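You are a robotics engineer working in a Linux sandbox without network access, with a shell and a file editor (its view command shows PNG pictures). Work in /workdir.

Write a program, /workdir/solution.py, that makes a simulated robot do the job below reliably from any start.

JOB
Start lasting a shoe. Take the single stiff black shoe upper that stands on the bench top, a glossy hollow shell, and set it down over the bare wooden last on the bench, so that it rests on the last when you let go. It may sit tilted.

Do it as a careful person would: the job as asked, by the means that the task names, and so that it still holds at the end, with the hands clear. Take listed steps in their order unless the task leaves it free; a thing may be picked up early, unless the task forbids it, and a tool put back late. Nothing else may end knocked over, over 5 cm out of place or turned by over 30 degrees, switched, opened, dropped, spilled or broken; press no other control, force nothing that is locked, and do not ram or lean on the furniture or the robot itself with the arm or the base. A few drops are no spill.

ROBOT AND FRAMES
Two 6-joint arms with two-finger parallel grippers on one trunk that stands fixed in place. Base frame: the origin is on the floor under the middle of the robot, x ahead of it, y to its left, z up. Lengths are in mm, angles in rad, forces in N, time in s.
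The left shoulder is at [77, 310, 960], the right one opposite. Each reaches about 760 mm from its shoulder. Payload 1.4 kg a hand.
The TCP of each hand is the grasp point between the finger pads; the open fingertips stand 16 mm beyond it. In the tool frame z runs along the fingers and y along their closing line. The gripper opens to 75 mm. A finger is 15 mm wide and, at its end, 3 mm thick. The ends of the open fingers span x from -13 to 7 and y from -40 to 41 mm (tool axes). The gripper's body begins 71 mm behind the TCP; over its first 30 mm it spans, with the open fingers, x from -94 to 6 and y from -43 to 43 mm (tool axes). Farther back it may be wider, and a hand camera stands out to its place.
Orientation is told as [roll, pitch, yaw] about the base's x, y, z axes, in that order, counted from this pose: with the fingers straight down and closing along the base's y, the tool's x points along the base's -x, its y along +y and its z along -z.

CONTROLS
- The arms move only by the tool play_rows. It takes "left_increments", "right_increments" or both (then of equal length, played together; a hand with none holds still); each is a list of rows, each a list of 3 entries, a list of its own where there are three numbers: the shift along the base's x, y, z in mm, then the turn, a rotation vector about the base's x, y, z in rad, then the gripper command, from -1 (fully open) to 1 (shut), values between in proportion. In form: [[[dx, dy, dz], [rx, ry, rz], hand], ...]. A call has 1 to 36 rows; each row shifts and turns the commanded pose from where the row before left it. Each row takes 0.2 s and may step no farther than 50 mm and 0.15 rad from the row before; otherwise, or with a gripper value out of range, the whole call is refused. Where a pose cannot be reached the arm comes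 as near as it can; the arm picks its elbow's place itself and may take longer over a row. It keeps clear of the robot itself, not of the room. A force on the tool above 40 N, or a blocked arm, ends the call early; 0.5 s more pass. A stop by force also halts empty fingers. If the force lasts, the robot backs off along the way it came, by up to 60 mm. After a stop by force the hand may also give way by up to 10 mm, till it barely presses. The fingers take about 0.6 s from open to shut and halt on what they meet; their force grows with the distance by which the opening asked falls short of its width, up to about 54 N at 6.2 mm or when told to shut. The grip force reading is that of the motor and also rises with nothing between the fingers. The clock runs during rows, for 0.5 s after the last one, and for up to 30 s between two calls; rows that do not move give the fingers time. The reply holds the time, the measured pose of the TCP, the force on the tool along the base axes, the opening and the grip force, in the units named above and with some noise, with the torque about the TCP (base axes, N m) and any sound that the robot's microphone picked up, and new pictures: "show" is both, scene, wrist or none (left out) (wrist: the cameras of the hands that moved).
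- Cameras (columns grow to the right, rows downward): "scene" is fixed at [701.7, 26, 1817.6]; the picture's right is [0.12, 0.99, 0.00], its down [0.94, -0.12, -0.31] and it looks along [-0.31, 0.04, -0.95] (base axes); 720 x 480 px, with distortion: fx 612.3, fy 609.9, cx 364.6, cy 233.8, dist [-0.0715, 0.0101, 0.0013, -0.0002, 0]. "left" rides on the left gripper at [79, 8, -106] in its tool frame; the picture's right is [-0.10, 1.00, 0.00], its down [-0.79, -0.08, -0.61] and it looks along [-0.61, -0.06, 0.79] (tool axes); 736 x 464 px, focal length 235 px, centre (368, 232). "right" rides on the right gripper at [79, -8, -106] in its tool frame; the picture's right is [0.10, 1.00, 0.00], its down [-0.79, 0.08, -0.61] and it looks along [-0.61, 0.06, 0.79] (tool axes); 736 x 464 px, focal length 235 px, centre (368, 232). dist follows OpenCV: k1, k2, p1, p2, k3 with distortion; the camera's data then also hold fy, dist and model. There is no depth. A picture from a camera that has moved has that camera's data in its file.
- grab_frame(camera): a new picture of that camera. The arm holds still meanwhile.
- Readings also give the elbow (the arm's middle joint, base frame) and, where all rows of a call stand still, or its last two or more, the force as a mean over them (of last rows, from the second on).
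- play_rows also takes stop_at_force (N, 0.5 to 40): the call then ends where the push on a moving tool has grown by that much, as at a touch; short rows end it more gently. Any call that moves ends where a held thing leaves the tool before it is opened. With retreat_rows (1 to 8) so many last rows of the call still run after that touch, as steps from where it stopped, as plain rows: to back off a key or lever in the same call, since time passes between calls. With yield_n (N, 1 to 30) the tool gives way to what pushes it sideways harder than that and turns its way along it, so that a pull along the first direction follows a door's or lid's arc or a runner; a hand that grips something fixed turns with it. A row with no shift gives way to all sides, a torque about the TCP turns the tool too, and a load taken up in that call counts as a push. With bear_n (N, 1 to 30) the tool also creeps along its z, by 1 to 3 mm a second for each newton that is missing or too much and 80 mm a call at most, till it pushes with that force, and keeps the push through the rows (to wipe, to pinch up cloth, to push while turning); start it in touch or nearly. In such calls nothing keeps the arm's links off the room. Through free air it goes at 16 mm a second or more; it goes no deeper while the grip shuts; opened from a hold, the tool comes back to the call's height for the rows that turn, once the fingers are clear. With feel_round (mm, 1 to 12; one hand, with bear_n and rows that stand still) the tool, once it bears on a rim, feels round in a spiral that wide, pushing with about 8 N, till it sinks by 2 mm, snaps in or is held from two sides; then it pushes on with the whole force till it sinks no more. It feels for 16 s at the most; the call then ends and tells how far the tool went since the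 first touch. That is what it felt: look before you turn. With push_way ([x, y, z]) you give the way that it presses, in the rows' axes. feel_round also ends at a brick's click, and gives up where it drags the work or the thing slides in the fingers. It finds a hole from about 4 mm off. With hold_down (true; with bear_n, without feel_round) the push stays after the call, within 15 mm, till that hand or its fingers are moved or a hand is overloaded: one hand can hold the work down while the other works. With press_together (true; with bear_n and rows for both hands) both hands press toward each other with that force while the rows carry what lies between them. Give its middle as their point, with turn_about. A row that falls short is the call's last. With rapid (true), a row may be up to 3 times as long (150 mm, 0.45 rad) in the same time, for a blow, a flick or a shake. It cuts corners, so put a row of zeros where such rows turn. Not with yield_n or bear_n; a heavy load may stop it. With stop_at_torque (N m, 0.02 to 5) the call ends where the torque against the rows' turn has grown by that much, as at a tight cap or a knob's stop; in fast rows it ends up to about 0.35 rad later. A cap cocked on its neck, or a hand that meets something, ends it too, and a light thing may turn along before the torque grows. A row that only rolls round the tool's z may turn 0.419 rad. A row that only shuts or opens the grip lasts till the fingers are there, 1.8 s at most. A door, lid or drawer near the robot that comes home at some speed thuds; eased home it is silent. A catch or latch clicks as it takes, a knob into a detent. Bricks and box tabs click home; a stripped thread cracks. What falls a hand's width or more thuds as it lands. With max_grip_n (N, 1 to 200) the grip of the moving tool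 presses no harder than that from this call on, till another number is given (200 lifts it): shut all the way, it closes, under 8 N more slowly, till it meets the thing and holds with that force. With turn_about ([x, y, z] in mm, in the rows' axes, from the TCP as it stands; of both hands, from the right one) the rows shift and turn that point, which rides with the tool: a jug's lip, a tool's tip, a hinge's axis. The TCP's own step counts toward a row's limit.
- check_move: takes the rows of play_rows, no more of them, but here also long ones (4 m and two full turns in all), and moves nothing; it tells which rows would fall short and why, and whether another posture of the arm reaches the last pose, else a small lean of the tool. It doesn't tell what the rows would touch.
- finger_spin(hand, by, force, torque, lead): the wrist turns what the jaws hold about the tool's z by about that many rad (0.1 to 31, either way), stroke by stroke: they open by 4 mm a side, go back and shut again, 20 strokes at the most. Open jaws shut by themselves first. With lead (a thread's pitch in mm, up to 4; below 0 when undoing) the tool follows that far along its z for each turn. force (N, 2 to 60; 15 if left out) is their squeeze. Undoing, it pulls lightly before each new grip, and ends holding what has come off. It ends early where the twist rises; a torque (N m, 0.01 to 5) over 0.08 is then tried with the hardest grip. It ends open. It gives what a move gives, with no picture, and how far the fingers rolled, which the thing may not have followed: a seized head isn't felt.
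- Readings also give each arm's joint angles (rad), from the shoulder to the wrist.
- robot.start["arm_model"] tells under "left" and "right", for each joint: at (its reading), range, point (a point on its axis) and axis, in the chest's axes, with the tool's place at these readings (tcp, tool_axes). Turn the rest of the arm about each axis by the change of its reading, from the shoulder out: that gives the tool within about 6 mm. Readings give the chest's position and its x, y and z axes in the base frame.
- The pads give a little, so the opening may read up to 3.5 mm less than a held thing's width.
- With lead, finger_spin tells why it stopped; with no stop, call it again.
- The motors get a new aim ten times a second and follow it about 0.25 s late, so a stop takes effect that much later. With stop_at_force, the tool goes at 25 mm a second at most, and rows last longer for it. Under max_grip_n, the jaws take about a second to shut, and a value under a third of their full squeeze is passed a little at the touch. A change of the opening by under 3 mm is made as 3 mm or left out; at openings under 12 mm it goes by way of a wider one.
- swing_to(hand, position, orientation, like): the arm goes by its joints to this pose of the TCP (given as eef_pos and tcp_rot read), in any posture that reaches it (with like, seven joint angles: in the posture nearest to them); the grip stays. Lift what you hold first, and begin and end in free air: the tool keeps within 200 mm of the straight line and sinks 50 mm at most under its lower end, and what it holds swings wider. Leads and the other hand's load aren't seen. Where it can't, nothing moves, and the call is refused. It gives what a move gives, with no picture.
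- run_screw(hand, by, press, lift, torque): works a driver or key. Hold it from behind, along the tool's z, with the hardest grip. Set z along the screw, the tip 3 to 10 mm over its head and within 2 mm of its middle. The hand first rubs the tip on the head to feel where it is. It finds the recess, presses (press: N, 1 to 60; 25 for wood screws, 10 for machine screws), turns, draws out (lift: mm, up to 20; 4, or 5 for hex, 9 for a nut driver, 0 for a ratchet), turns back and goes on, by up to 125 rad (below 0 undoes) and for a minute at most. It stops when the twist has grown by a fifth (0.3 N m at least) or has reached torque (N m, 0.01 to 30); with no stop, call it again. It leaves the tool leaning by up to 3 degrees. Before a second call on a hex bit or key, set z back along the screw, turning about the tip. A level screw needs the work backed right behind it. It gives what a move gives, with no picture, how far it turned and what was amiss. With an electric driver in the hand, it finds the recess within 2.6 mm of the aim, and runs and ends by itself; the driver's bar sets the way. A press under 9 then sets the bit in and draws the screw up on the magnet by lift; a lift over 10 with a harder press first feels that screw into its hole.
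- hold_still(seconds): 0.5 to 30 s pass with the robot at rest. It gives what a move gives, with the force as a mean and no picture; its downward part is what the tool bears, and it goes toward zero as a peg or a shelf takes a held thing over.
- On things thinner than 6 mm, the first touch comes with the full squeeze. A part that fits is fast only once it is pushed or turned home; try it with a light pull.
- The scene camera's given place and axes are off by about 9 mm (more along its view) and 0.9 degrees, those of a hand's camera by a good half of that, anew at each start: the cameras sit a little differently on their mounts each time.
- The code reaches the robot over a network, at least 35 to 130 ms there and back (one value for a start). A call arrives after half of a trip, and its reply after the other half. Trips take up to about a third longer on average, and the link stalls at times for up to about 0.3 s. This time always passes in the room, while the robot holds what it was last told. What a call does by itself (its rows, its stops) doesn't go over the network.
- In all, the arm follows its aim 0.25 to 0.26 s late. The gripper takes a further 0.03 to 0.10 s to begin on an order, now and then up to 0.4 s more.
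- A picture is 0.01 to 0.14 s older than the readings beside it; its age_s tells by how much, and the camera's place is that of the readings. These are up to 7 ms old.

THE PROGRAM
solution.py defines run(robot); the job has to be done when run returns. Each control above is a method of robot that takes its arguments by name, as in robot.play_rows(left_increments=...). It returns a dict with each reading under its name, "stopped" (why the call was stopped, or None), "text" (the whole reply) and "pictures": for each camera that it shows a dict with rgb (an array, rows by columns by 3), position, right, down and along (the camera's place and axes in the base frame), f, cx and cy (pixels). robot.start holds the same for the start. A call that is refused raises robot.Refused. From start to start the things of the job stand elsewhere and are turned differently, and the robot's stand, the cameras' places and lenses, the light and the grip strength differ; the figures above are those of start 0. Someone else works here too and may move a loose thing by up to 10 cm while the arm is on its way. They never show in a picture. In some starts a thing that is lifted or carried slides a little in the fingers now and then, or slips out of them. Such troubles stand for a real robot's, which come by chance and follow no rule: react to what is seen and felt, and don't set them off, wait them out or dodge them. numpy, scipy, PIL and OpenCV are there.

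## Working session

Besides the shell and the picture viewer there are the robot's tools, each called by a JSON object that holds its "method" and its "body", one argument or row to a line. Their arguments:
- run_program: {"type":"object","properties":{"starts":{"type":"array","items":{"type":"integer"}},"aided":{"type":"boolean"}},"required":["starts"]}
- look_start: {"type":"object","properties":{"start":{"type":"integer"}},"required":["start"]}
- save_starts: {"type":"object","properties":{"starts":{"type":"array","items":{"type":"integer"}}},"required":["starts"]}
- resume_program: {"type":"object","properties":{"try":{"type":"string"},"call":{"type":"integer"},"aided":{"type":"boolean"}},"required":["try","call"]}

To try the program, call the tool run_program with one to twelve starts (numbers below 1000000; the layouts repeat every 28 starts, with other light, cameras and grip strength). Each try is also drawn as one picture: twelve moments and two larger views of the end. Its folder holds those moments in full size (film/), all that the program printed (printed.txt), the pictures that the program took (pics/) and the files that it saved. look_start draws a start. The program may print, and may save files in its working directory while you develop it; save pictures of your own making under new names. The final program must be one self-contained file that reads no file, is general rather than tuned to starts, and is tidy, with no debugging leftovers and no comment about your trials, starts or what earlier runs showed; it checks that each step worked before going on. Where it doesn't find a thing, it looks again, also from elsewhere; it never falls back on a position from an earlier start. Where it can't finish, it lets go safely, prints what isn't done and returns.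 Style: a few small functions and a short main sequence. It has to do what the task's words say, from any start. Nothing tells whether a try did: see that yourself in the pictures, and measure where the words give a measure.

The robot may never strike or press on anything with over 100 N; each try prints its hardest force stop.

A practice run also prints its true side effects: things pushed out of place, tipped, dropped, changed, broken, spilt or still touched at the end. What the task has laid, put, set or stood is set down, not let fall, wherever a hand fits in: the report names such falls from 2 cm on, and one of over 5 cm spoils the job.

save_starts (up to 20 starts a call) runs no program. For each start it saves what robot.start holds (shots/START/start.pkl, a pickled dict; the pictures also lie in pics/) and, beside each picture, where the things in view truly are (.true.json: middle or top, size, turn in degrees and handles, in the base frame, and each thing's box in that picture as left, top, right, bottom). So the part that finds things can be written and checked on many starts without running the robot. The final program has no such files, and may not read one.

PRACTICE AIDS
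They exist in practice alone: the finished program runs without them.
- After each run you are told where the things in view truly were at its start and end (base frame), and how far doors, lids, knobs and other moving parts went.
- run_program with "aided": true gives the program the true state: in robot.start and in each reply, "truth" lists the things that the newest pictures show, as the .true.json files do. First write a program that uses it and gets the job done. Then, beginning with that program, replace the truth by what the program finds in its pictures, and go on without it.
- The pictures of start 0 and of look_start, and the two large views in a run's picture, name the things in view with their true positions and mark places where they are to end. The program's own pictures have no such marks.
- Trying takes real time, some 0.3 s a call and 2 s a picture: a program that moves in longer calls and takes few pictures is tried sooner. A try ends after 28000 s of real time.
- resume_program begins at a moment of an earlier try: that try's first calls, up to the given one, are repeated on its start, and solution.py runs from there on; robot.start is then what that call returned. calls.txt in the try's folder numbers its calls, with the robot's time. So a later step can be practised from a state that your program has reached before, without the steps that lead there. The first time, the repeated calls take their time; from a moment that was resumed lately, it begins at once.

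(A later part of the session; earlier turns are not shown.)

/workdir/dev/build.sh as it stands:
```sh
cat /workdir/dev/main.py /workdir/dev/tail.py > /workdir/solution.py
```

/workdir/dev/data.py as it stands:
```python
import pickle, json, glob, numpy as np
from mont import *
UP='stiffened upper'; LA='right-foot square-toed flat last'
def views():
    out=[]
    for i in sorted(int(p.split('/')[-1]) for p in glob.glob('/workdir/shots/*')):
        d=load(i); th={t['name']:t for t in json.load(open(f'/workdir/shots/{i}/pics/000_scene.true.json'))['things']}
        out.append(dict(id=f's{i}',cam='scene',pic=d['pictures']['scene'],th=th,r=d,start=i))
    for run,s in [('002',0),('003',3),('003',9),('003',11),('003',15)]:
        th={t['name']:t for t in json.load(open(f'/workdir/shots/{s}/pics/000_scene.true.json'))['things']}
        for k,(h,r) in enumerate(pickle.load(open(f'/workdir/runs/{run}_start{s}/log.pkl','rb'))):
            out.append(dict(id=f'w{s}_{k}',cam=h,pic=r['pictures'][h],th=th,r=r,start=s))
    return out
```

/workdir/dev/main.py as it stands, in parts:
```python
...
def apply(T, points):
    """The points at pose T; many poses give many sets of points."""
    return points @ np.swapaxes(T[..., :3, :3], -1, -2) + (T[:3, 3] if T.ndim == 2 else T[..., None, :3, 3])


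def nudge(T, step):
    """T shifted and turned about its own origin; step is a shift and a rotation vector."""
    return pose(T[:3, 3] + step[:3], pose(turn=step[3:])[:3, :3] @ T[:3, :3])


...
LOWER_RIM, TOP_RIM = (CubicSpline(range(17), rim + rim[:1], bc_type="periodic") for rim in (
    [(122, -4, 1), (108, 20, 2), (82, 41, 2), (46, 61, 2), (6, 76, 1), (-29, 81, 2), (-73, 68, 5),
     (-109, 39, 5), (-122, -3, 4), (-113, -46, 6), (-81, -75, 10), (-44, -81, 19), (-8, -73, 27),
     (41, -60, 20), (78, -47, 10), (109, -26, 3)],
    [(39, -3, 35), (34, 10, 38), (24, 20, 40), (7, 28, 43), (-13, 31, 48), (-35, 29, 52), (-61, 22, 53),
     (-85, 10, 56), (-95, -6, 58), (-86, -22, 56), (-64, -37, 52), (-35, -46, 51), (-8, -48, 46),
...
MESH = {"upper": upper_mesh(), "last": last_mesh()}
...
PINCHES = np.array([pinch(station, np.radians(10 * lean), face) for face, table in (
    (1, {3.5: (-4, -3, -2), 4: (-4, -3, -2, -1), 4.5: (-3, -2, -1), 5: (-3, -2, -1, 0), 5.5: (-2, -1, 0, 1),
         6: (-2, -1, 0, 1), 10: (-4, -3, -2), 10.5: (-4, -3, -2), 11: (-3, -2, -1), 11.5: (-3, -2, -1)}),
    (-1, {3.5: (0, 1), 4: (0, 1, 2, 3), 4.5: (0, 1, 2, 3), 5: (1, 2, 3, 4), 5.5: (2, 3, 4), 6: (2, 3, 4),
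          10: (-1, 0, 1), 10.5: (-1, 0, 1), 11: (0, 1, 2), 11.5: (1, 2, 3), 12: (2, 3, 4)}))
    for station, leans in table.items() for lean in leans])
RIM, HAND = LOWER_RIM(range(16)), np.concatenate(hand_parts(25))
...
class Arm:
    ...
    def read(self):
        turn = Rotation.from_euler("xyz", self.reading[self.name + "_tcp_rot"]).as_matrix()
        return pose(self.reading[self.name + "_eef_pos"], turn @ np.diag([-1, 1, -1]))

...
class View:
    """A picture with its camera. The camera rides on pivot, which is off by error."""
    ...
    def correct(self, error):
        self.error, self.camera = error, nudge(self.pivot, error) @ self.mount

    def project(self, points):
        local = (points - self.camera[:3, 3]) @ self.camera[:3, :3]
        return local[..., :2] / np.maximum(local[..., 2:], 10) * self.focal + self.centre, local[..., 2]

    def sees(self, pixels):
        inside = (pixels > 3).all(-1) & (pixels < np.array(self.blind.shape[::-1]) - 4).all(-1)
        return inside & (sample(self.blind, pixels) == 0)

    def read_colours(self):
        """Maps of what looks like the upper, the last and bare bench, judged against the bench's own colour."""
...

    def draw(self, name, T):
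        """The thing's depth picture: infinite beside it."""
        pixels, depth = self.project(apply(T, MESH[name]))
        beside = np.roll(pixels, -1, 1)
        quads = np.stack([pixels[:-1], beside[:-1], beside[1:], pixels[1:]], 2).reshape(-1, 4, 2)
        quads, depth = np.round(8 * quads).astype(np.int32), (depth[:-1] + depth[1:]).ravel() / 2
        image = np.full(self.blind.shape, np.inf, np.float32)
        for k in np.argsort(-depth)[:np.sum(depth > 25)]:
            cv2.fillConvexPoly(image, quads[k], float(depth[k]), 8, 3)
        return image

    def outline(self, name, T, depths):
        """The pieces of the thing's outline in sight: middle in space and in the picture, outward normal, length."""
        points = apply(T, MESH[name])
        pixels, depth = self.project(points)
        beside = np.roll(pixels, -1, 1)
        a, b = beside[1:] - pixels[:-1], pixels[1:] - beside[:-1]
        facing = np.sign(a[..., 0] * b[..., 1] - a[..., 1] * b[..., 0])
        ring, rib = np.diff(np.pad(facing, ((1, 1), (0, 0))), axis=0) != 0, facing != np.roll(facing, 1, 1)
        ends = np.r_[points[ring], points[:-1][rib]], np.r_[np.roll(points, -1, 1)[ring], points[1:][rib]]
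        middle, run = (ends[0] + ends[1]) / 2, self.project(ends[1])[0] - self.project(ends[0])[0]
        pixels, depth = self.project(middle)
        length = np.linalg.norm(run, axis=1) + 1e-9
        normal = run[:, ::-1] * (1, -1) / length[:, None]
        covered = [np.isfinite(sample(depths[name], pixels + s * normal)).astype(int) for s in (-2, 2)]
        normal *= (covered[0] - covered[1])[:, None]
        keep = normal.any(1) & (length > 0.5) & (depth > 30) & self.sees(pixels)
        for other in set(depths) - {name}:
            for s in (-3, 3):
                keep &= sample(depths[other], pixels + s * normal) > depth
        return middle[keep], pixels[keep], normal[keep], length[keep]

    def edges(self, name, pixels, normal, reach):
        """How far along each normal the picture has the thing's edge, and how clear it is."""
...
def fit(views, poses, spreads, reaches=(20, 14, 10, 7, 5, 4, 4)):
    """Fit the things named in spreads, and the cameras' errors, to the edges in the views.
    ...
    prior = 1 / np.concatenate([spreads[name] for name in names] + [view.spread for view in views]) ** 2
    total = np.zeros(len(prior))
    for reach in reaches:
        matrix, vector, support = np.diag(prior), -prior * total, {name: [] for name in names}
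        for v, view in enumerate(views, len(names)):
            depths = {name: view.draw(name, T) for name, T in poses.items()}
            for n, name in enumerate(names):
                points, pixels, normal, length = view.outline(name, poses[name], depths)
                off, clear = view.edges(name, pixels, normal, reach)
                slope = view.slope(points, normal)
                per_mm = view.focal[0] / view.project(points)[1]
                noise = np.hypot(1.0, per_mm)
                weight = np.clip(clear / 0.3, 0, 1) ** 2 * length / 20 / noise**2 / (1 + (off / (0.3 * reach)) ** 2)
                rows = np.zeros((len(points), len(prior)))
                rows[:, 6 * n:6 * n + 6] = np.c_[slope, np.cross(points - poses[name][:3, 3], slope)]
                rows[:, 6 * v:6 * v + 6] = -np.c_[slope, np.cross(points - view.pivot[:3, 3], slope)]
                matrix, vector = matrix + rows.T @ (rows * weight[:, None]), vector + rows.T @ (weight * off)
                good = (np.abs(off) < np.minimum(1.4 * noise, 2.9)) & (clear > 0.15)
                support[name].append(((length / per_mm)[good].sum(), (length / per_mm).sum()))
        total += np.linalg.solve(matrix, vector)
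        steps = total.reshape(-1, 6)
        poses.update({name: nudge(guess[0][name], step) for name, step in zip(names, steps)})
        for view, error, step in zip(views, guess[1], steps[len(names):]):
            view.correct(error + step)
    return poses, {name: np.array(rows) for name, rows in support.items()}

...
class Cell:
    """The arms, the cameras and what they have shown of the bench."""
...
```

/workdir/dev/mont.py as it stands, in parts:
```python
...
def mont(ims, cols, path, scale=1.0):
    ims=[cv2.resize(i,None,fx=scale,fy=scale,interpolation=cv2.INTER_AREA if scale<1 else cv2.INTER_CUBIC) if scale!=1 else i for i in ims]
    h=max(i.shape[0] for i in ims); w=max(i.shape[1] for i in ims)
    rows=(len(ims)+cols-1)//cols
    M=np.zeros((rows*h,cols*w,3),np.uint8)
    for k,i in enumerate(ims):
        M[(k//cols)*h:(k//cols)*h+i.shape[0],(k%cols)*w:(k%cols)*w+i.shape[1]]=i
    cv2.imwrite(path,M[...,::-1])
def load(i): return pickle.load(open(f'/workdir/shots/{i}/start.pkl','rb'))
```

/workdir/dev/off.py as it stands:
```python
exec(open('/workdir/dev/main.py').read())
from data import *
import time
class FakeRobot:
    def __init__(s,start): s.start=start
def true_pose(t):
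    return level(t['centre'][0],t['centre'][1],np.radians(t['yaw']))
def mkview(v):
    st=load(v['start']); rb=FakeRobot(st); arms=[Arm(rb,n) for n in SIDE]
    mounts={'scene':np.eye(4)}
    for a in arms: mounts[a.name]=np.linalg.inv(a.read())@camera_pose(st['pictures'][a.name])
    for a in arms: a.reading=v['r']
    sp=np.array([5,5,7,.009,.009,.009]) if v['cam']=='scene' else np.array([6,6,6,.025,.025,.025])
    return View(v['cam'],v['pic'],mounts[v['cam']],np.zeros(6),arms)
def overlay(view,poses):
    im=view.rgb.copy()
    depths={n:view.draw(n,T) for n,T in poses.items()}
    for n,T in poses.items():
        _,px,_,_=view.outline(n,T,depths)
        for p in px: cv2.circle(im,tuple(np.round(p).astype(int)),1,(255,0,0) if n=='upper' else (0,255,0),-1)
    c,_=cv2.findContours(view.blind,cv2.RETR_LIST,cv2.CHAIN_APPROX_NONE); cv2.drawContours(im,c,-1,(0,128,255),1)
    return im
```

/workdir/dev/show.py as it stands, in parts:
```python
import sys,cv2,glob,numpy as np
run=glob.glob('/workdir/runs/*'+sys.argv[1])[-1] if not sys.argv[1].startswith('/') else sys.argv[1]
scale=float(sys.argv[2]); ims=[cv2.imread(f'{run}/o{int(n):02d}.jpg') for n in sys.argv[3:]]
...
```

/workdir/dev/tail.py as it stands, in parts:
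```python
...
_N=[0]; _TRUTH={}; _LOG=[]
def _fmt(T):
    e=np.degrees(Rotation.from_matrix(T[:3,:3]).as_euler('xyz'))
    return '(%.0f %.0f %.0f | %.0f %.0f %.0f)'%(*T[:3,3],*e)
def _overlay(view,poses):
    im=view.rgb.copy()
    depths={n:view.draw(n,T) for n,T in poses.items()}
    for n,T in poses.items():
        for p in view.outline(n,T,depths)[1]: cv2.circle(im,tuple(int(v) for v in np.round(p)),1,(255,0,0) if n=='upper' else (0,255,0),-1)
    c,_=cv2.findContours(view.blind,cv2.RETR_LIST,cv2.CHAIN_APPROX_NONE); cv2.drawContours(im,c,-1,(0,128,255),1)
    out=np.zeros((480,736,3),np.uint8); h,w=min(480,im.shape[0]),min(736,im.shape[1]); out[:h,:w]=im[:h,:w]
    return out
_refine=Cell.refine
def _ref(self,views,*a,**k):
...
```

View /workdir/dev/a.png

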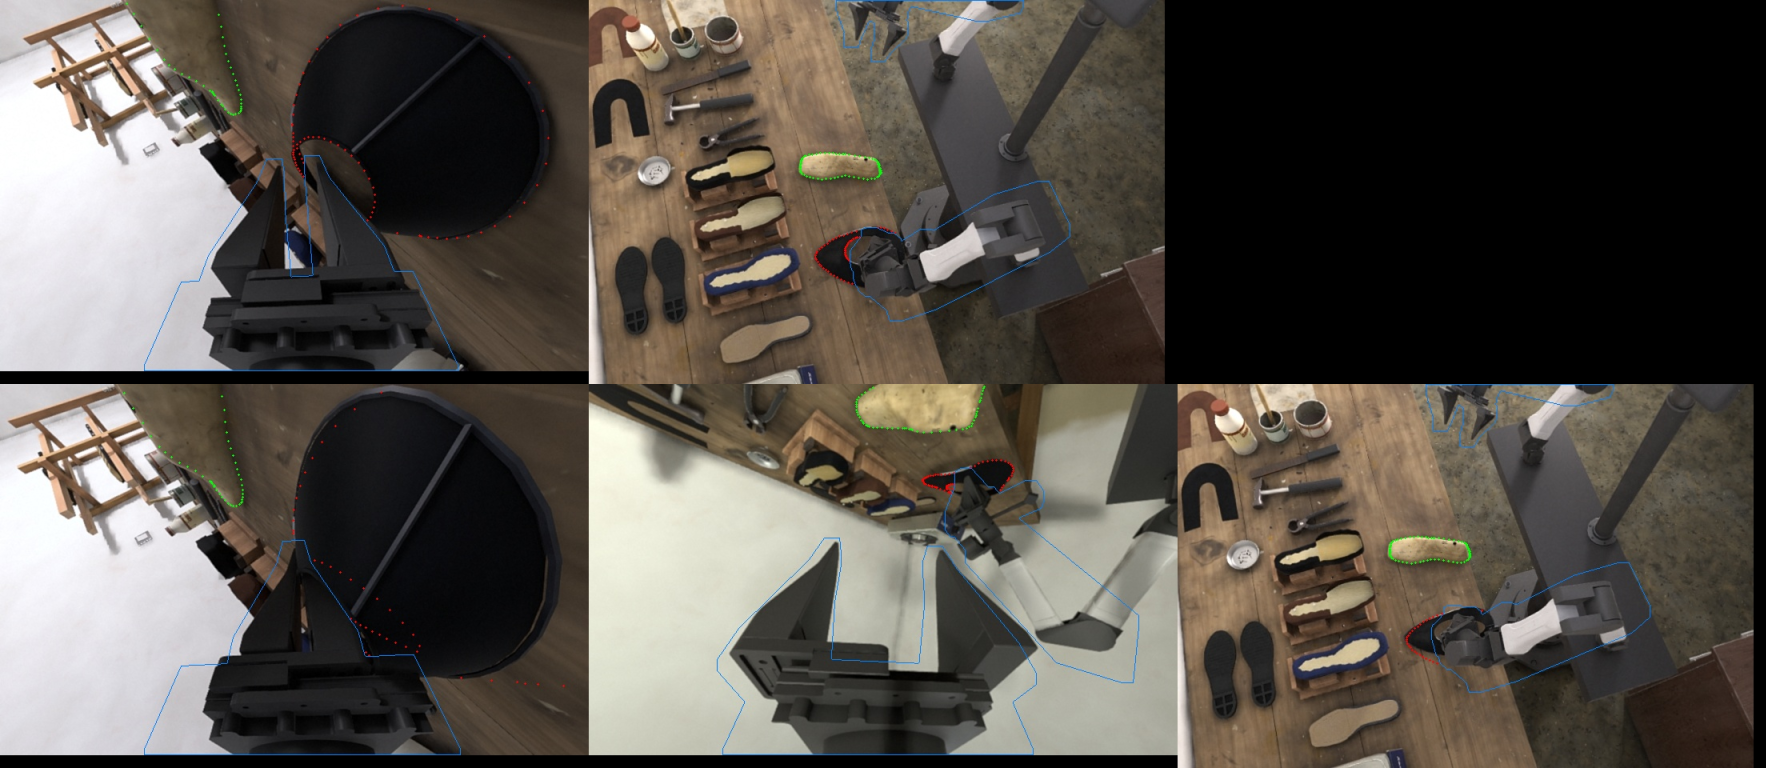

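```bash
cd /workdir/dev; cat > t.py <<'E'
exec(open('off.py').read())
st=load(17); rb=FakeRobot(st); cell=Cell(rb); M=cell.mounts['left']
k=0
for face,table in ((1, {3.5: (-4, -3, -2), 4: (-4, -3, -2, -1), 4.5: (-3, -2, -1), 5: (-3, -2, -1, 0), 5.5: (-2, -1, 0, 1),
         6: (-2, -1, 0, 1), 10: (-4, -3, -2), 10.5: (-4, -3, -2), 11: (-3, -2, -1), 11.5: (-3, -2, -1)}),
    (-1, {3.5: (0, 1), 4: (0, 1, 2, 3), 4.5: (0, 1, 2, 3), 5: (1, 2, 3, 4), 5.5: (2, 3, 4), 6: (2, 3, 4),
          10: (-1, 0, 1), 10.5: (-1, 0, 1), 11: (0, 1, 2), 11.5: (1, 2, 3), 12: (2, 3, 4)})):
  for s,ls in table.items():
    for l in ls:
        P=PINCHES[k]; C=P@M; pts=MESH['upper'].reshape(-1,3); loc=apply(np.linalg.inv(C),pts)
        inview=(np.abs(loc[:,0])<loc[:,2]*1.55)&(np.abs(loc[:,1])<loc[:,2]*.98)
        print(k,face,s,l,'tcp',P[:3,3].round(),'z',P[:3,2].round(2),'cam',C[:3,3].round(),'dist %.0f depth %.0f inview %.2f low %.0f'%(np.linalg.norm(loc,axis=1).min(),loc[:,2].min(),inview.mean(),apply(P,HAND)[:,2].min())); k+=1
E
python3 t.py
```

```text
0 1 3.5 -4 tcp [-8. 35. 43.] z [ 0.58  0.51 -0.64] cam [-130.   33.   97.] dist 62 depth 44 inview 0.94 low 19
1 1 3.5 -3 tcp [-7. 35. 42.] z [ 0.44  0.6  -0.67] cam [-120.   15.  109.] dist 60 depth 44 inview 0.93 low 19
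2 1 3.5 -2 tcp [-6. 35. 42.] z [ 0.28  0.67 -0.68] cam [-107.   -2.  120.] dist 63 depth 44 inview 0.93 low 20
3 1 4 -4 tcp [-19.  36.  45.] z [ 0.51  0.56 -0.66] cam [-138.   21.  102.] dist 67 depth 53 inview 0.98 low 22
4 1 4 -3 tcp [-18.  36.  45.] z [ 0.36  0.63 -0.69] cam [-127.    4.  115.] dist 66 depth 53 inview 0.97 low 22
5 1 4 -2 tcp [-17.  36.  45.] z [ 0.19  0.69 -0.7 ] cam [-112.  -11.  125.] dist 69 depth 53 inview 0.97 low 22
6 1 4 -1 tcp [-15.  35.  44.] z [ 0.02  0.73 -0.68] cam [-94. -25. 133.] dist 76 depth 56 inview 0.97 low 21
7 1 4.5 -3 tcp [-29.  35.  47.] z [ 0.32  0.66 -0.68] cam [-137.   -7.  112.] dist 69 depth 59 inview 0.98 low 24
8 1 4.5 -2 tcp [-27.  35.  47.] z [ 0.15  0.7  -0.69] cam [-121.  -21.  124.] dist 72 depth 61 inview 0.98 low 24
9 1 4.5 -1 tcp [-26.  35.  47.] z [-0.02  0.72 -0.69] cam [-102.  -33.  132.] dist 78 depth 63 inview 0.98 low 24
10 1 5 -3 tcp [-40.  33.  48.] z [ 0.33  0.69 -0.65] cam [-150.  -19.  102.] dist 72 depth 59 inview 1.00 low 25
11 1 5 -2 tcp [-39.  33.  48.] z [ 0.16  0.71 -0.68] cam [-135.  -31.  115.] dist 73 depth 63 inview 1.00 low 25
12 1 5 -1 tcp [-37.  33.  48.] z [-0.01  0.72 -0.7 ] cam [-116.  -41.  126.] dist 77 depth 67 inview 1.00 low 26
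13 1 5 0 tcp [-36.  33.  48.] z [-0.19  0.7  -0.69] cam [-95. -49. 135.] dist 84 depth 71 inview 1.00 low 25
14 1 5.5 -2 tcp [-52.  30.  48.] z [ 0.14  0.73 -0.67] cam [-146.  -43.  108.] dist 79 depth 66 inview 1.00 low 25
15 1 5.5 -1 tcp [-50.  30.  48.] z [-0.03  0.72 -0.69] cam [-127.  -52.  120.] dist 81 depth 70 inview 1.00 low 26
16 1 5.5 0 tcp [-49.  30.  48.] z [-0.2   0.69 -0.7 ] cam [-106.  -58.  130.] dist 85 depth 73 inview 1.00 low 26
17 1 5.5 1 tcp [-48.  31.  48.] z [-0.36  0.63 -0.68] cam [-83. -61. 138.] dist 90 depth 76 inview 1.00 low 25
18 1 6 -2 tcp [-65.  25.  49.] z [ 0.06  0.73 -0.68] cam [-151.  -57.  109.] dist 89 depth 76 inview 1.00 low 26
19 1 6 -1 tcp [-64.  25.  49.] z [-0.11  0.7  -0.71] cam [-131.  -63.  122.] dist 89 depth 78 inview 1.00 low 26
20 1 6 0 tcp [-63.  26.  49.] z [-0.27  0.65 -0.71] cam [-110.  -67.  132.] dist 91 depth 81 inview 1.00 low 26
21 1 6 1 tcp [-61.  26.  49.] z [-0.43  0.57 -0.7 ] cam [-87. -67. 140.] dist 95 depth 82 inview 1.00 low 26
22 1 10 -4 tcp [-62. -43.  48.] z [-0.83 -0.17 -0.52] cam [ 61. -89.  71.] dist 62 depth -15 inview 0.77 low 25
23 1 10 -3 tcp [-63. -43.  48.] z [-0.74 -0.3  -0.6 ] cam [ 61. -72.  86.] dist 67 depth -17 inview 0.75 low 24
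24 1 10 -2 tcp [-64. -42.  48.] z [-0.63 -0.42 -0.66] cam [ 58. -53. 101.] dist 72 depth -14 inview 0.74 low 24
25 1 10.5 -4 tcp [-46. -48.  48.] z [-0.78 -0.33 -0.53] cam [ 82. -72.  75.] dist 66 depth -11 inview 0.80 low 25
26 1 10.5 -3 tcp [-47. -48.  48.] z [-0.66 -0.45 -0.6 ] cam [ 79. -54.  90.] dist 72 depth -10 inview 0.79 low 24
27 1 10.5 -2 tcp [-48. -47.  48.] z [-0.53 -0.55 -0.65] cam [ 72. -36. 104.] dist 78 depth -5 inview 0.77 low 24
28 1 11 -3 tcp [-32. -51.  47.] z [-0.66 -0.52 -0.54] cam [ 97. -44.  80.] dist 68 depth -7 inview 0.84 low 24
29 1 11 -2 tcp [-34. -51.  47.] z [-0.52 -0.61 -0.6 ] cam [ 89. -27.  94.] dist 75 depth -2 inview 0.81 low 24
30 1 11 -1 tcp [-35. -51.  47.] z [-0.36 -0.67 -0.64] cam [ 77. -11. 107.] dist 81 depth 7 inview 0.80 low 24
31 1 11.5 -3 tcp [-18. -53.  44.] z [-0.65 -0.61 -0.45] cam [112. -31.  63.] dist 56 depth -6 inview 0.87 low 22
32 1 11.5 -2 tcp [-19. -53.  45.] z [-0.51 -0.68 -0.53] cam [104. -14.  78.] dist 66 depth -2 inview 0.85 low 22
33 1 11.5 -1 tcp [-21. -53.  45.] z [-0.35 -0.73 -0.58] cam [92.  2. 91.] dist 72 depth 6 inview 0.84 low 22
34 -1 3.5 0 tcp [-3. 35. 42.] z [-0.05  0.76 -0.65] cam [ 78. -61.  87.] dist 71 depth 33 inview 0.89 low 18
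35 -1 3.5 1 tcp [-2. 35. 41.] z [-0.22  0.77 -0.6 ] cam [ 95. -51.  73.] dist 63 depth 21 inview 0.90 low 18
36 -1 4 0 tcp [-14.  35.  44.] z [-0.15  0.74 -0.65] cam [ 78. -50.  88.] dist 69 depth 21 inview 0.86 low 21
37 -1 4 1 tcp [-13.  35.  44.] z [-0.32  0.74 -0.6 ] cam [ 94. -39.  74.] dist 61 depth 9 inview 0.87 low 21
38 -1 4 2 tcp [-11.  35.  43.] z [-0.47  0.71 -0.53] cam [106. -26.  58.] dist 49 depth -1 inview 0.88 low 21
39 -1 4 3 tcp [-10.  35.  43.] z [-0.61  0.65 -0.44] cam [115. -11.  42.] dist 36 depth -7 inview 0.91 low 21
40 -1 4.5 0 tcp [-25.  35.  46.] z [-0.19  0.72 -0.66] cam [ 73. -41.  95.] dist 72 depth 14 inview 0.81 low 23
41 -1 4.5 1 tcp [-23.  35.  46.] z [-0.36  0.7  -0.62] cam [ 88. -29.  81.] dist 63 depth 1 inview 0.84 low 23
42 -1 4.5 2 tcp [-22.  35.  46.] z [-0.52  0.65 -0.55] cam [100. -14.  66.] dist 54 depth -9 inview 0.84 low 23
43 -1 4.5 3 tcp [-21.  35.  46.] z [-0.66  0.59 -0.47] cam [108.   1.  50.] dist 40 depth -15 inview 0.86 low 23
44 -1 5 1 tcp [-35.  33.  48.] z [-0.36  0.66 -0.66] cam [ 78. -19.  95.] dist 72 depth -0 inview 0.79 low 24
45 -1 5 2 tcp [-33.  34.  48.] z [-0.51  0.6  -0.61] cam [90. -4. 81.] dist 62 depth -11 inview 0.82 low 24
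46 -1 5 3 tcp [-32.  34.  47.] z [-0.65  0.52 -0.55] cam [98. 12. 66.] dist 54 depth -18 inview 0.83 low 25
47 -1 5 4 tcp [-31.  34.  47.] z [-0.77  0.43 -0.46] cam [102.  29.  50.] dist 42 depth -21 inview 0.86 low 25
48 -1 5.5 2 tcp [-46.  31.  48.] z [-0.52  0.56 -0.65] cam [77.  4. 91.] dist 67 depth -16 inview 0.74 low 25
49 -1 5.5 3 tcp [-45.  31.  48.] z [-0.66  0.47 -0.59] cam [85. 21. 76.] dist 57 depth -23 inview 0.77 low 25
50 -1 5.5 4 tcp [-44.  32.  48.] z [-0.77  0.36 -0.52] cam [89. 38. 61.] dist 50 depth -26 inview 0.79 low 26
51 -1 6 2 tcp [-60.  27.  49.] z [-0.58  0.48 -0.66] cam [65. 15. 92.] dist 62 depth -27 inview 0.70 low 25
52 -1 6 3 tcp [-59.  27.  49.] z [-0.7   0.38 -0.6 ] cam [71. 32. 77.] dist 55 depth -33 inview 0.72 low 25
53 -1 6 4 tcp [-58.  28.  49.] z [-0.81  0.26 -0.53] cam [73. 50. 61.] dist 49 depth -34 inview 0.74 low 26
54 -1 10 -1 tcp [-65. -41.  48.] z [-0.49 -0.53 -0.69] cam [-75.  64. 128.] dist 87 depth 66 inview 0.93 low 25
55 -1 10 0 tcp [-66. -41.  48.] z [-0.34 -0.61 -0.71] cam [-98.  66. 120.] dist 86 depth 66 inview 0.97 low 25
56 -1 10 1 tcp [-67. -40.  48.] z [-0.18 -0.69 -0.7 ] cam [-120.   65.  110.] dist 85 depth 65 inview 0.98 low 25
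57 -1 10.5 -1 tcp [-50. -47.  47.] z [-0.38 -0.63 -0.68] cam [-79.  59. 123.] dist 80 depth 59 inview 0.96 low 25
58 -1 10.5 0 tcp [-51. -47.  47.] z [-0.22 -0.7  -0.69] cam [-102.   57.  114.] dist 76 depth 56 inview 0.97 low 25
59 -1 10.5 1 tcp [-52. -46.  47.] z [-0.05 -0.74 -0.67] cam [-123.   52.  103.] dist 73 depth 54 inview 0.97 low 25
60 -1 11 0 tcp [-36. -50.  47.] z [-0.2  -0.72 -0.66] cam [-92.  48. 117.] dist 72 depth 51 inview 0.94 low 24
61 -1 11 1 tcp [-38. -50.  47.] z [-0.03 -0.75 -0.66] cam [-113.   41.  108.] dist 66 depth 48 inview 0.94 low 25
62 -1 11 2 tcp [-39. -50.  47.] z [ 0.15 -0.75 -0.64] cam [-132.   31.   96.] dist 63 depth 45 inview 0.95 low 24
63 -1 11.5 1 tcp [-23. -52.  45.] z [-0.01 -0.77 -0.63] cam [-102.   33.  111.] dist 62 depth 42 inview 0.90 low 23
64 -1 11.5 2 tcp [-25. -52.  46.] z [ 0.16 -0.76 -0.63] cam [-121.   20.  102.] dist 56 depth 39 inview 0.92 low 23
65 -1 11.5 3 tcp [-26. -52.  46.] z [ 0.33 -0.72 -0.61] cam [-137.    6.   92.] dist 55 depth 38 inview 0.93 low 23
66 -1 12 2 tcp [-11. -53.  43.] z [ 0.27 -0.74 -0.62] cam [-117.    5.  100.] dist 48 depth 32 inview 0.88 low 21
67 -1 12 3 tcp [-12. -53.  43.] z [ 0.43 -0.67 -0.6 ] cam [-130.  -12.   90.] dist 48 depth 31 inview 0.91 low 20
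68 -1 12 4 tcp [-13. -53.  43.] z [ 0.58 -0.58 -0.57] cam [-140.  -30.   79.] dist 54 depth 31 inview 0.92 low 20
```

```bash
cd /workdir/dev; python3 - <<'E'
s=open('main.py').read()
old=s[s.index('    def draw(self, name, T):'):s.index('    def outline(')]
new='''    def draw(self, name, T):
        """The thing's depth picture: infinite beside it."""
        pixels, depth = self.project(apply(T, MESH[name]))
        corners = np.dstack([8 * pixels, depth])
        beside = np.roll(corners, -1, 1)
        quads = np.stack([corners[:-1], beside[:-1], beside[1:], corners[1:]], 2).reshape(-1, 4, 3)
        quads = quads[quads[..., 2].min(1) > 10]
        outlines, depth = np.round(quads[..., :2]).astype(np.int32), quads[..., 2].mean(1)
        image = np.full(self.blind.shape, np.inf, np.float32)
        for k in np.argsort(-depth):
            cv2.fillConvexPoly(image, outlines[k], float(depth[k]), 8, 3)
        return image

'''
s=s.replace(old,new)
s=s.replace("(length > 0.5) & (depth > 30) & self.sees(pixels)","(length > 0.5) & (depth > 18) & self.sees(pixels)")
old=s[s.index("                off, clear = view.edges("):s.index("                rows = np.zeros((len(points)")]
new='''                per_mm = view.focal[0] / view.project(points)[1]
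                grain = np.maximum(0.8 * per_mm, 1)  # pixels to a step of the search: close edges are sought farther
                off, clear = view.edges(name, pixels, normal * grain[:, None], reach)
                slope, noise = view.slope(points, normal / grain[:, None]), np.hypot(1, per_mm) / grain
                weight = np.clip(clear / 0.3, 0, 1) ** 2 * length / grain / 20 / noise**2 / (1 + (off / (0.3 * reach)) ** 2)
'''
s=s.replace(old,new)
s=s.replace("good = (np.abs(off) < np.minimum(1.4 * noise, 2.9)) & (clear > 0.15)","good = (np.abs(off) < 1.6 * noise) & (clear > 0.15)")
open('main.py','w').write(s)
E
cat > replay.py <<'E'
exec(open('/workdir/dev/off.py').read())
import glob,pickle
_t=open('/workdir/dev/tail.py').read(); exec(_t[_t.index('def _fmt'):_t.index('_refine=')])
def logs(run): return pickle.load(open(glob.glob('/workdir/runs/*'+run)[-1]+'/fits.pkl','rb'))
def rebuild(e):
    out=[]
    for d,err in zip(e['views'],e['errs']):
        v=View.__new__(View); v.name=d['name']; v.spread=np.repeat((5, 0.009) if v.name == "scene" else (6, 0.025), 3)
        v.focal,v.centre,v.pivot,v.mount=d['focal'],d['centre'],d['pivot'],d['mount']; v.rgb=cv2.imdecode(d['png'],1)
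        v.blind=np.unpackbits(d['blind'])[:d['shape'][0]*d['shape'][1]].reshape(d['shape']); v.correct(err.copy()); v.read_colours(); out.append(v)
    return out
E
cat > t.py <<'E'
exec(open('replay.py').read())
ims=[]
for e in logs('009_start17')[2:]:
    V=rebuild(e); P,sup=fit(V,e['before'],e['spreads'])
    print(e['n'],_fmt(P['upper']),_fmt(P['last']),{n:s.round().tolist() for n,s in sup.items()})
    ims+=[_overlay(V[0],P),np.repeat((V[0].cue['upper']*255).astype(np.uint8)[...,None],3,2)]
mont(ims,2,'a.png',1)
E
python3 t.py
```

```text
3 (458 167 800 | -0 -0 -17) (439 -106 800 | 0 0 -24) {'upper': [[505.0, 519.0], [417.0, 422.0]], 'last': [[397.0, 462.0], [458.0, 601.0]]}
4 (452 165 820 | 0 3 -12) (434 -108 800 | 0 0 -24) {'upper': [[94.0, 305.0], [456.0, 555.0], [118.0, 262.0]], 'last': [[254.0, 437.0], [422.0, 466.0], [433.0, 601.0]]}
```

View /workdir/dev/a.png

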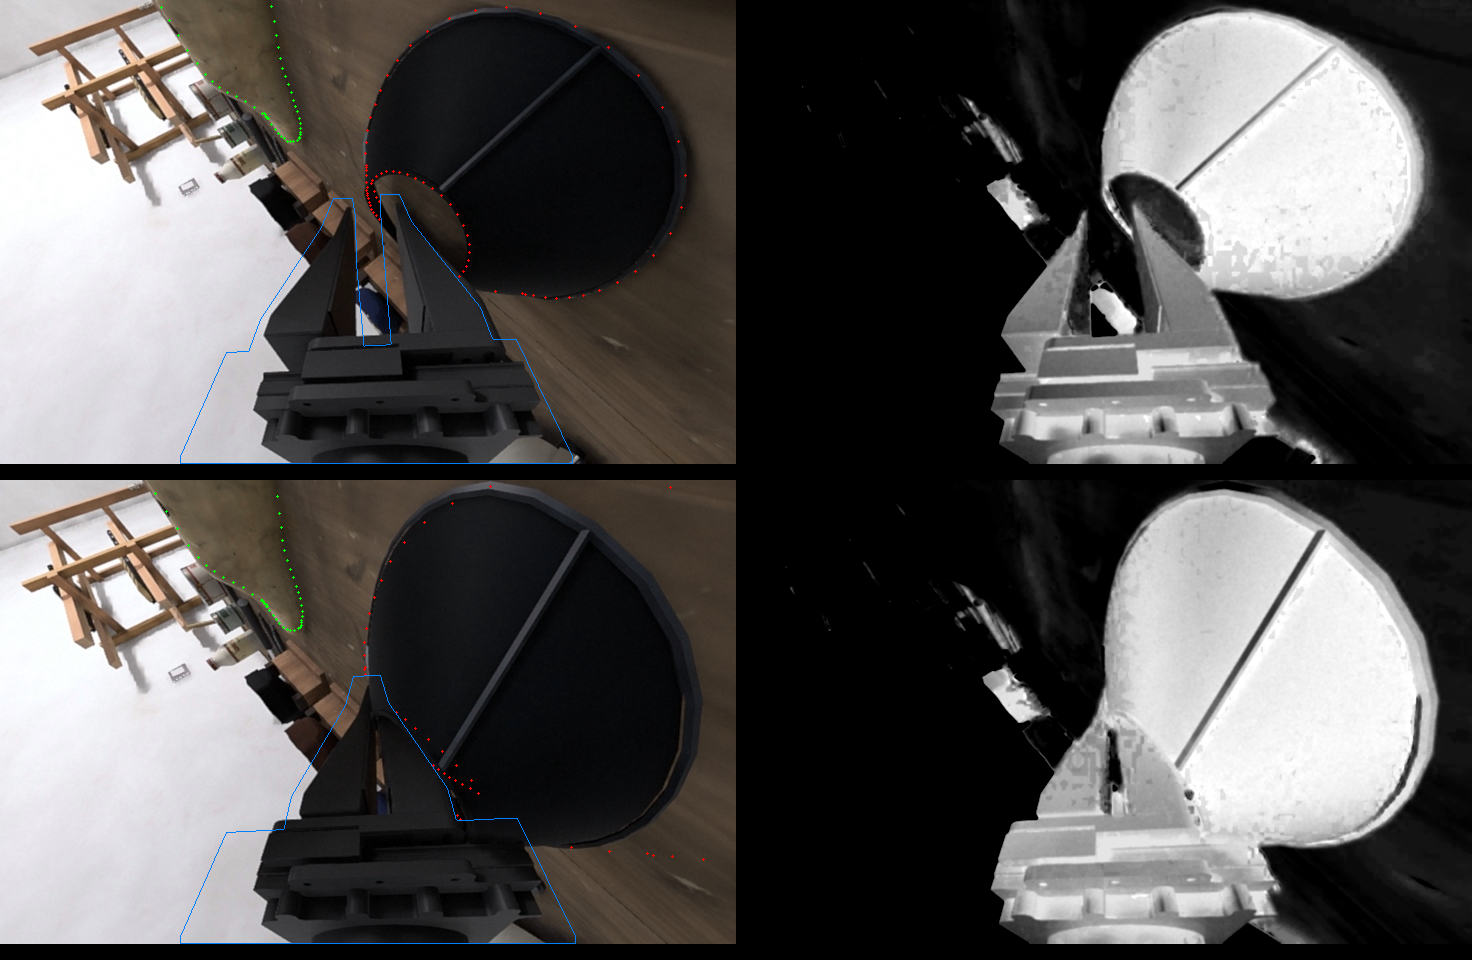

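```bash
cd /workdir/dev; cat > t.py <<'E'
exec(open('replay.py').read())
def overlap(view,name,T):
    return ((view.cue[name]-0.45)*(view.blind==0))[np.isfinite(view.draw(name,T))].sum()
def settle(view,T,about):
    rng=np.random.default_rng(0); best=overlap(view,'upper',T)
    for scale in np.geomspace(1,0.15,120):
        step=rng.normal(size=6)*scale*[4,4,4,.06,.06,.06]
        U=nudge(about,step)@np.linalg.inv(about)@T; s=overlap(view,'upper',U)
        if s>best: best,T=s,U
    return T
ims=[]
e=logs('009_start17')[3]
V=rebuild(e); tool=nudge(V[0].pivot,V[0].error); t=time.time()
T=settle(V[0],e['before']['upper'],tool); print(time.time()-t,_fmt(e['before']['upper']),_fmt(T))
ims.append(_overlay(V[0],e['before']));ims.append(_overlay(V[0],dict(e['before'],upper=T)))
P,sup=fit(V,dict(e['before'],upper=T),e['spreads'])
print(e['n'],_fmt(P['upper']),_fmt(P['last']),{n:s.round().tolist() for n,s in sup.items()}, V[0].error*[1,1,1,57,57,57])
tool=nudge(V[0].pivot,V[0].error)
print(_fmt(np.linalg.inv(P['upper'])@tool),_fmt(PINCHES[68]), _fmt(np.linalg.inv(PINCHES[68])@np.linalg.inv(P['upper'])@tool))
ims+=[_overlay(V[0],P),_overlay(V[1],P)]
mont(ims,2,'a.png',1)
E
python3 t.py
```

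```text
0.10545682907104492 (452 167 819 | -1 1 -17) (461 164 823 | -17 2 -2)
4 (457 163 821 | -3 2 -11) (437 -108 800 | 0 0 -24) {'upper': [[57.0, 273.0], [382.0, 475.0], [143.0, 264.0]], 'last': [[277.0, 434.0], [378.0, 461.0], [445.0, 601.0]]} [ 3.22417999 -6.52800232 -5.69842679  0.77784623  0.91473196 -0.37954972]
(-25 -50 40 | -129 15 -151) (-13 -53 43 | -126 14 -145) (8 7 -7 | -1 4 4)
```

View /workdir/dev/a.png

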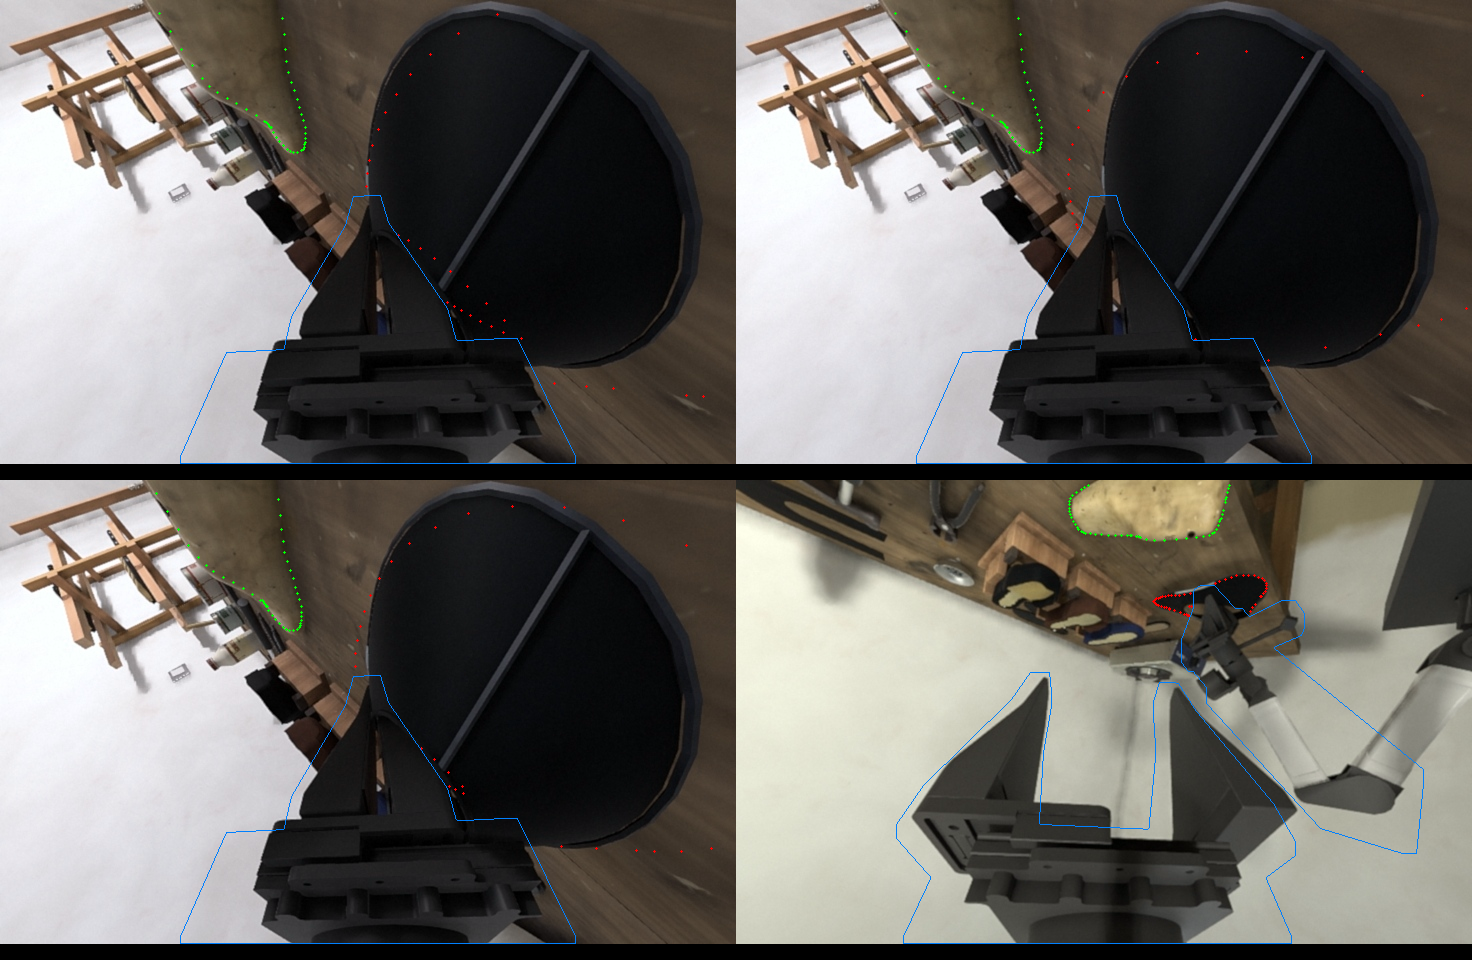

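```bash
cd /workdir/dev; cat > t.py <<'E'
exec(open('replay.py').read())
L=logs('009_start17')
for e,key in ((L[1],'after'),(L[2],'after'),(L[3],'before')):
    V=rebuild(e); v=V[0]
    if key=='after': v.correct(e['views'][0]['error'])
    T=e[key]['upper']; print(e['n'],'cam in upper',_fmt(np.linalg.inv(T)@v.camera), 'tool',_fmt(np.linalg.inv(T)@nudge(v.pivot,v.error)))
    for s in (6,7,8,9,10):
        p,d=v.project(apply(T,np.array([TOP_RIM(s),LOWER_RIM(s)]))); print('  ',s,p.round().tolist(),d.round())
E
python3 t.py; ls /workdir/runs/009_start17/pics; cat /workdir/runs/009_start17/calls.txt | cut -c1-200 | tail -12
```

```text
2 cam in upper (-172 28 135 | 112 49 98) tool (-45 7 101 | -126 15 -145)
   6 [[456.0, 188.0], [592.0, 189.0]] [127. 120.]
   7 [[457.0, 148.0], [626.0, 93.0]] [105.  90.]
   8 [[437.0, 109.0], [573.0, -15.0]] [98. 85.]
   9 [[409.0, 99.0], [471.0, -45.0]] [109.  99.]
   10 [[386.0, 110.0], [401.0, 7.0]] [134. 134.]
3 cam in upper (-164 -1 104 | 113 50 98) tool (-38 -24 69 | -125 14 -145)
   6 [[464.0, 268.0], [628.0, 277.0]] [107. 100.]
   7 [[467.0, 239.0], [686.0, 189.0]] [86. 71.]
   8 [[444.0, 198.0], [622.0, 57.0]] [78. 66.]
   9 [[409.0, 175.0], [487.0, 7.0]] [90. 81.]
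   10 [[383.0, 172.0], [402.0, 53.0]] [114. 115.]
4 cam in upper (-140 -30 79 | 113 49 98) tool (-13 -53 43 | -126 14 -145)
   6 [[516.0, 380.0], [767.0, 401.0]] [73. 67.]
   7 [[542.0, 377.0], [988.0, 332.0]] [51. 37.]
   8 [[513.0, 329.0], [904.0, 85.0]] [44. 32.]
   9 [[442.0, 264.0], [580.0, -9.0]] [56. 47.]
   10 [[394.0, 234.0], [419.0, 64.0]] [80. 81.]
000_left.json
000_left.png
000_right.json
000_right.png
000_scene.json
000_scene.png
004_scene.json
004_scene.png
005_left.json
005_left.png
006_right.json
006_right.png
011_left.json
011_left.png
012_scene.json
012_scene.png
014_left.json
014_left.png
015_scene.json
015_scene.png
022_left.json
022_left.png
023_right.json
023_right.png
024_scene.json
024_scene.png
10 14.1 s grab_frame
11 15.1 s play_rows
12 15.2 s grab_frame
13 15.2 s grab_frame
14 17.3 s play_rows
15 18.4 s play_rows
16 19.6 s play_rows
17 20.5 s play_rows
18 21.9 s play_rows
19 21.9 s grab_frame
20 22.0 s grab_frame
21 22.1 s grab_frame
```

View /workdir/runs/009_start17/film.png

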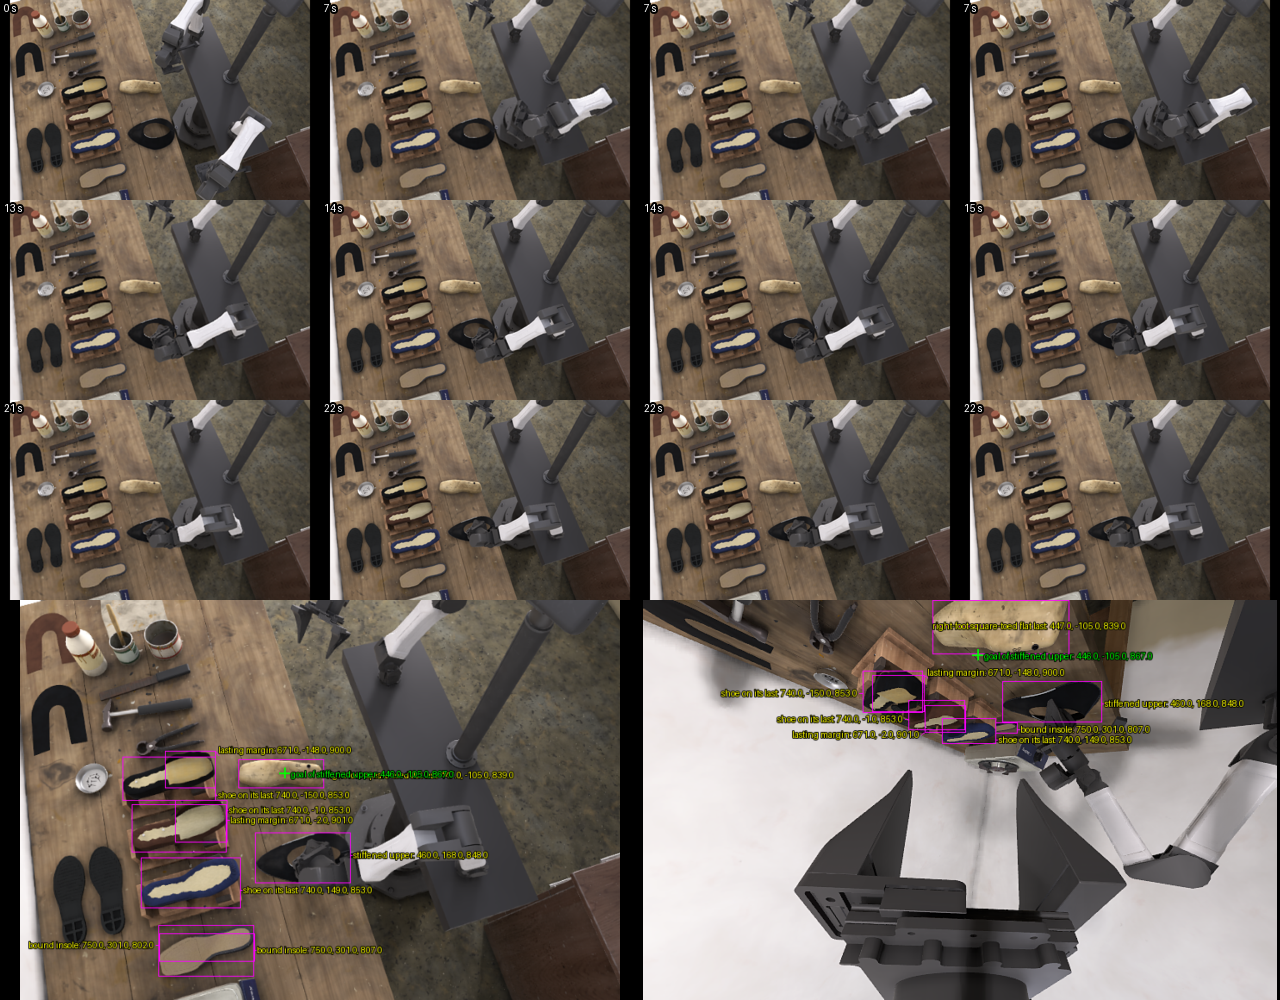

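```bash
cd /workdir/dev; cat > t.py <<'E'
exec(open('replay.py').read())
def overlap(view,name,T):
    return ((view.cue[name]-0.45)*(view.blind==0))[np.isfinite(view.draw(name,T))].sum()
def cem(view,T,about,seed):
    rng=np.random.default_rng(seed); m=np.zeros(6); C=np.diag(np.array([10,10,10,.12,.12,.12])**2)
    f=lambda s: nudge(about,s)@np.linalg.inv(about)@T
    for it in range(14):
        S=rng.multivariate_normal(m,C,80); sc=np.array([overlap(view,'upper',f(s)) for s in S]); E=S[np.argsort(-sc)[:16]]
        C=0.3*C+0.7*(E-m).T@(E-m)/16; m=E.mean(0)
    return f(m),overlap(view,'upper',f(m))
ims=[]
e=logs('009_start17')[3]
for seed in range(4):
    V=rebuild(e); tool=nudge(V[0].pivot,V[0].error)
    T,s=cem(V[0],e['before']['upper'],tool,seed); print(s,_fmt(T), 'tool on upper',_fmt(np.linalg.inv(T)@tool),_fmt(np.linalg.inv(PINCHES[68])@np.linalg.inv(T)@tool), V[0].project(apply(T,np.array([TOP_RIM(8),LOWER_RIM(8)])))[0].round().tolist())
    ims.append(_overlay(V[0],dict(e['before'],upper=T)))
im=cv2.imread('/workdir/runs/009_start17/pics/022_left.png')[...,::-1]; ims[2]=(255*(im/255.)**0.45).astype(np.uint8)
im=cv2.imread('/workdir/runs/009_start17/pics/014_left.png')[...,::-1]; ims[3]=(255*(im/255.)**0.45).astype(np.uint8)
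mont(ims,2,'a.png',1)
E
python3 t.py
```

```text
35490.48 (461 139 819 | 13 2 -23) tool on upper (-28 -20 50 | -115 5 -137) (-9 17 -31 | 10 -1 -12) [[401.0, 233.0], [663.0, 119.0]]
35683.734 (461 145 815 | 14 3 -16) tool on upper (-31 -21 53 | -113 7 -143) (-6 14 -35 | 13 2 -7) [[391.0, 217.0], [638.0, 86.0]]
34969.15 (458 131 821 | 11 2 -33) tool on upper (-24 -18 46 | -118 6 -127) (-12 20 -28 | 7 -10 -17) [[419.0, 271.0], [689.0, 178.0]]
35763.188 (462 148 817 | 12 1 -11) tool on upper (-32 -23 52 | -115 8 -149) (-4 14 -33 | 12 6 -3) [[384.0, 207.0], [614.0, 62.0]]
```

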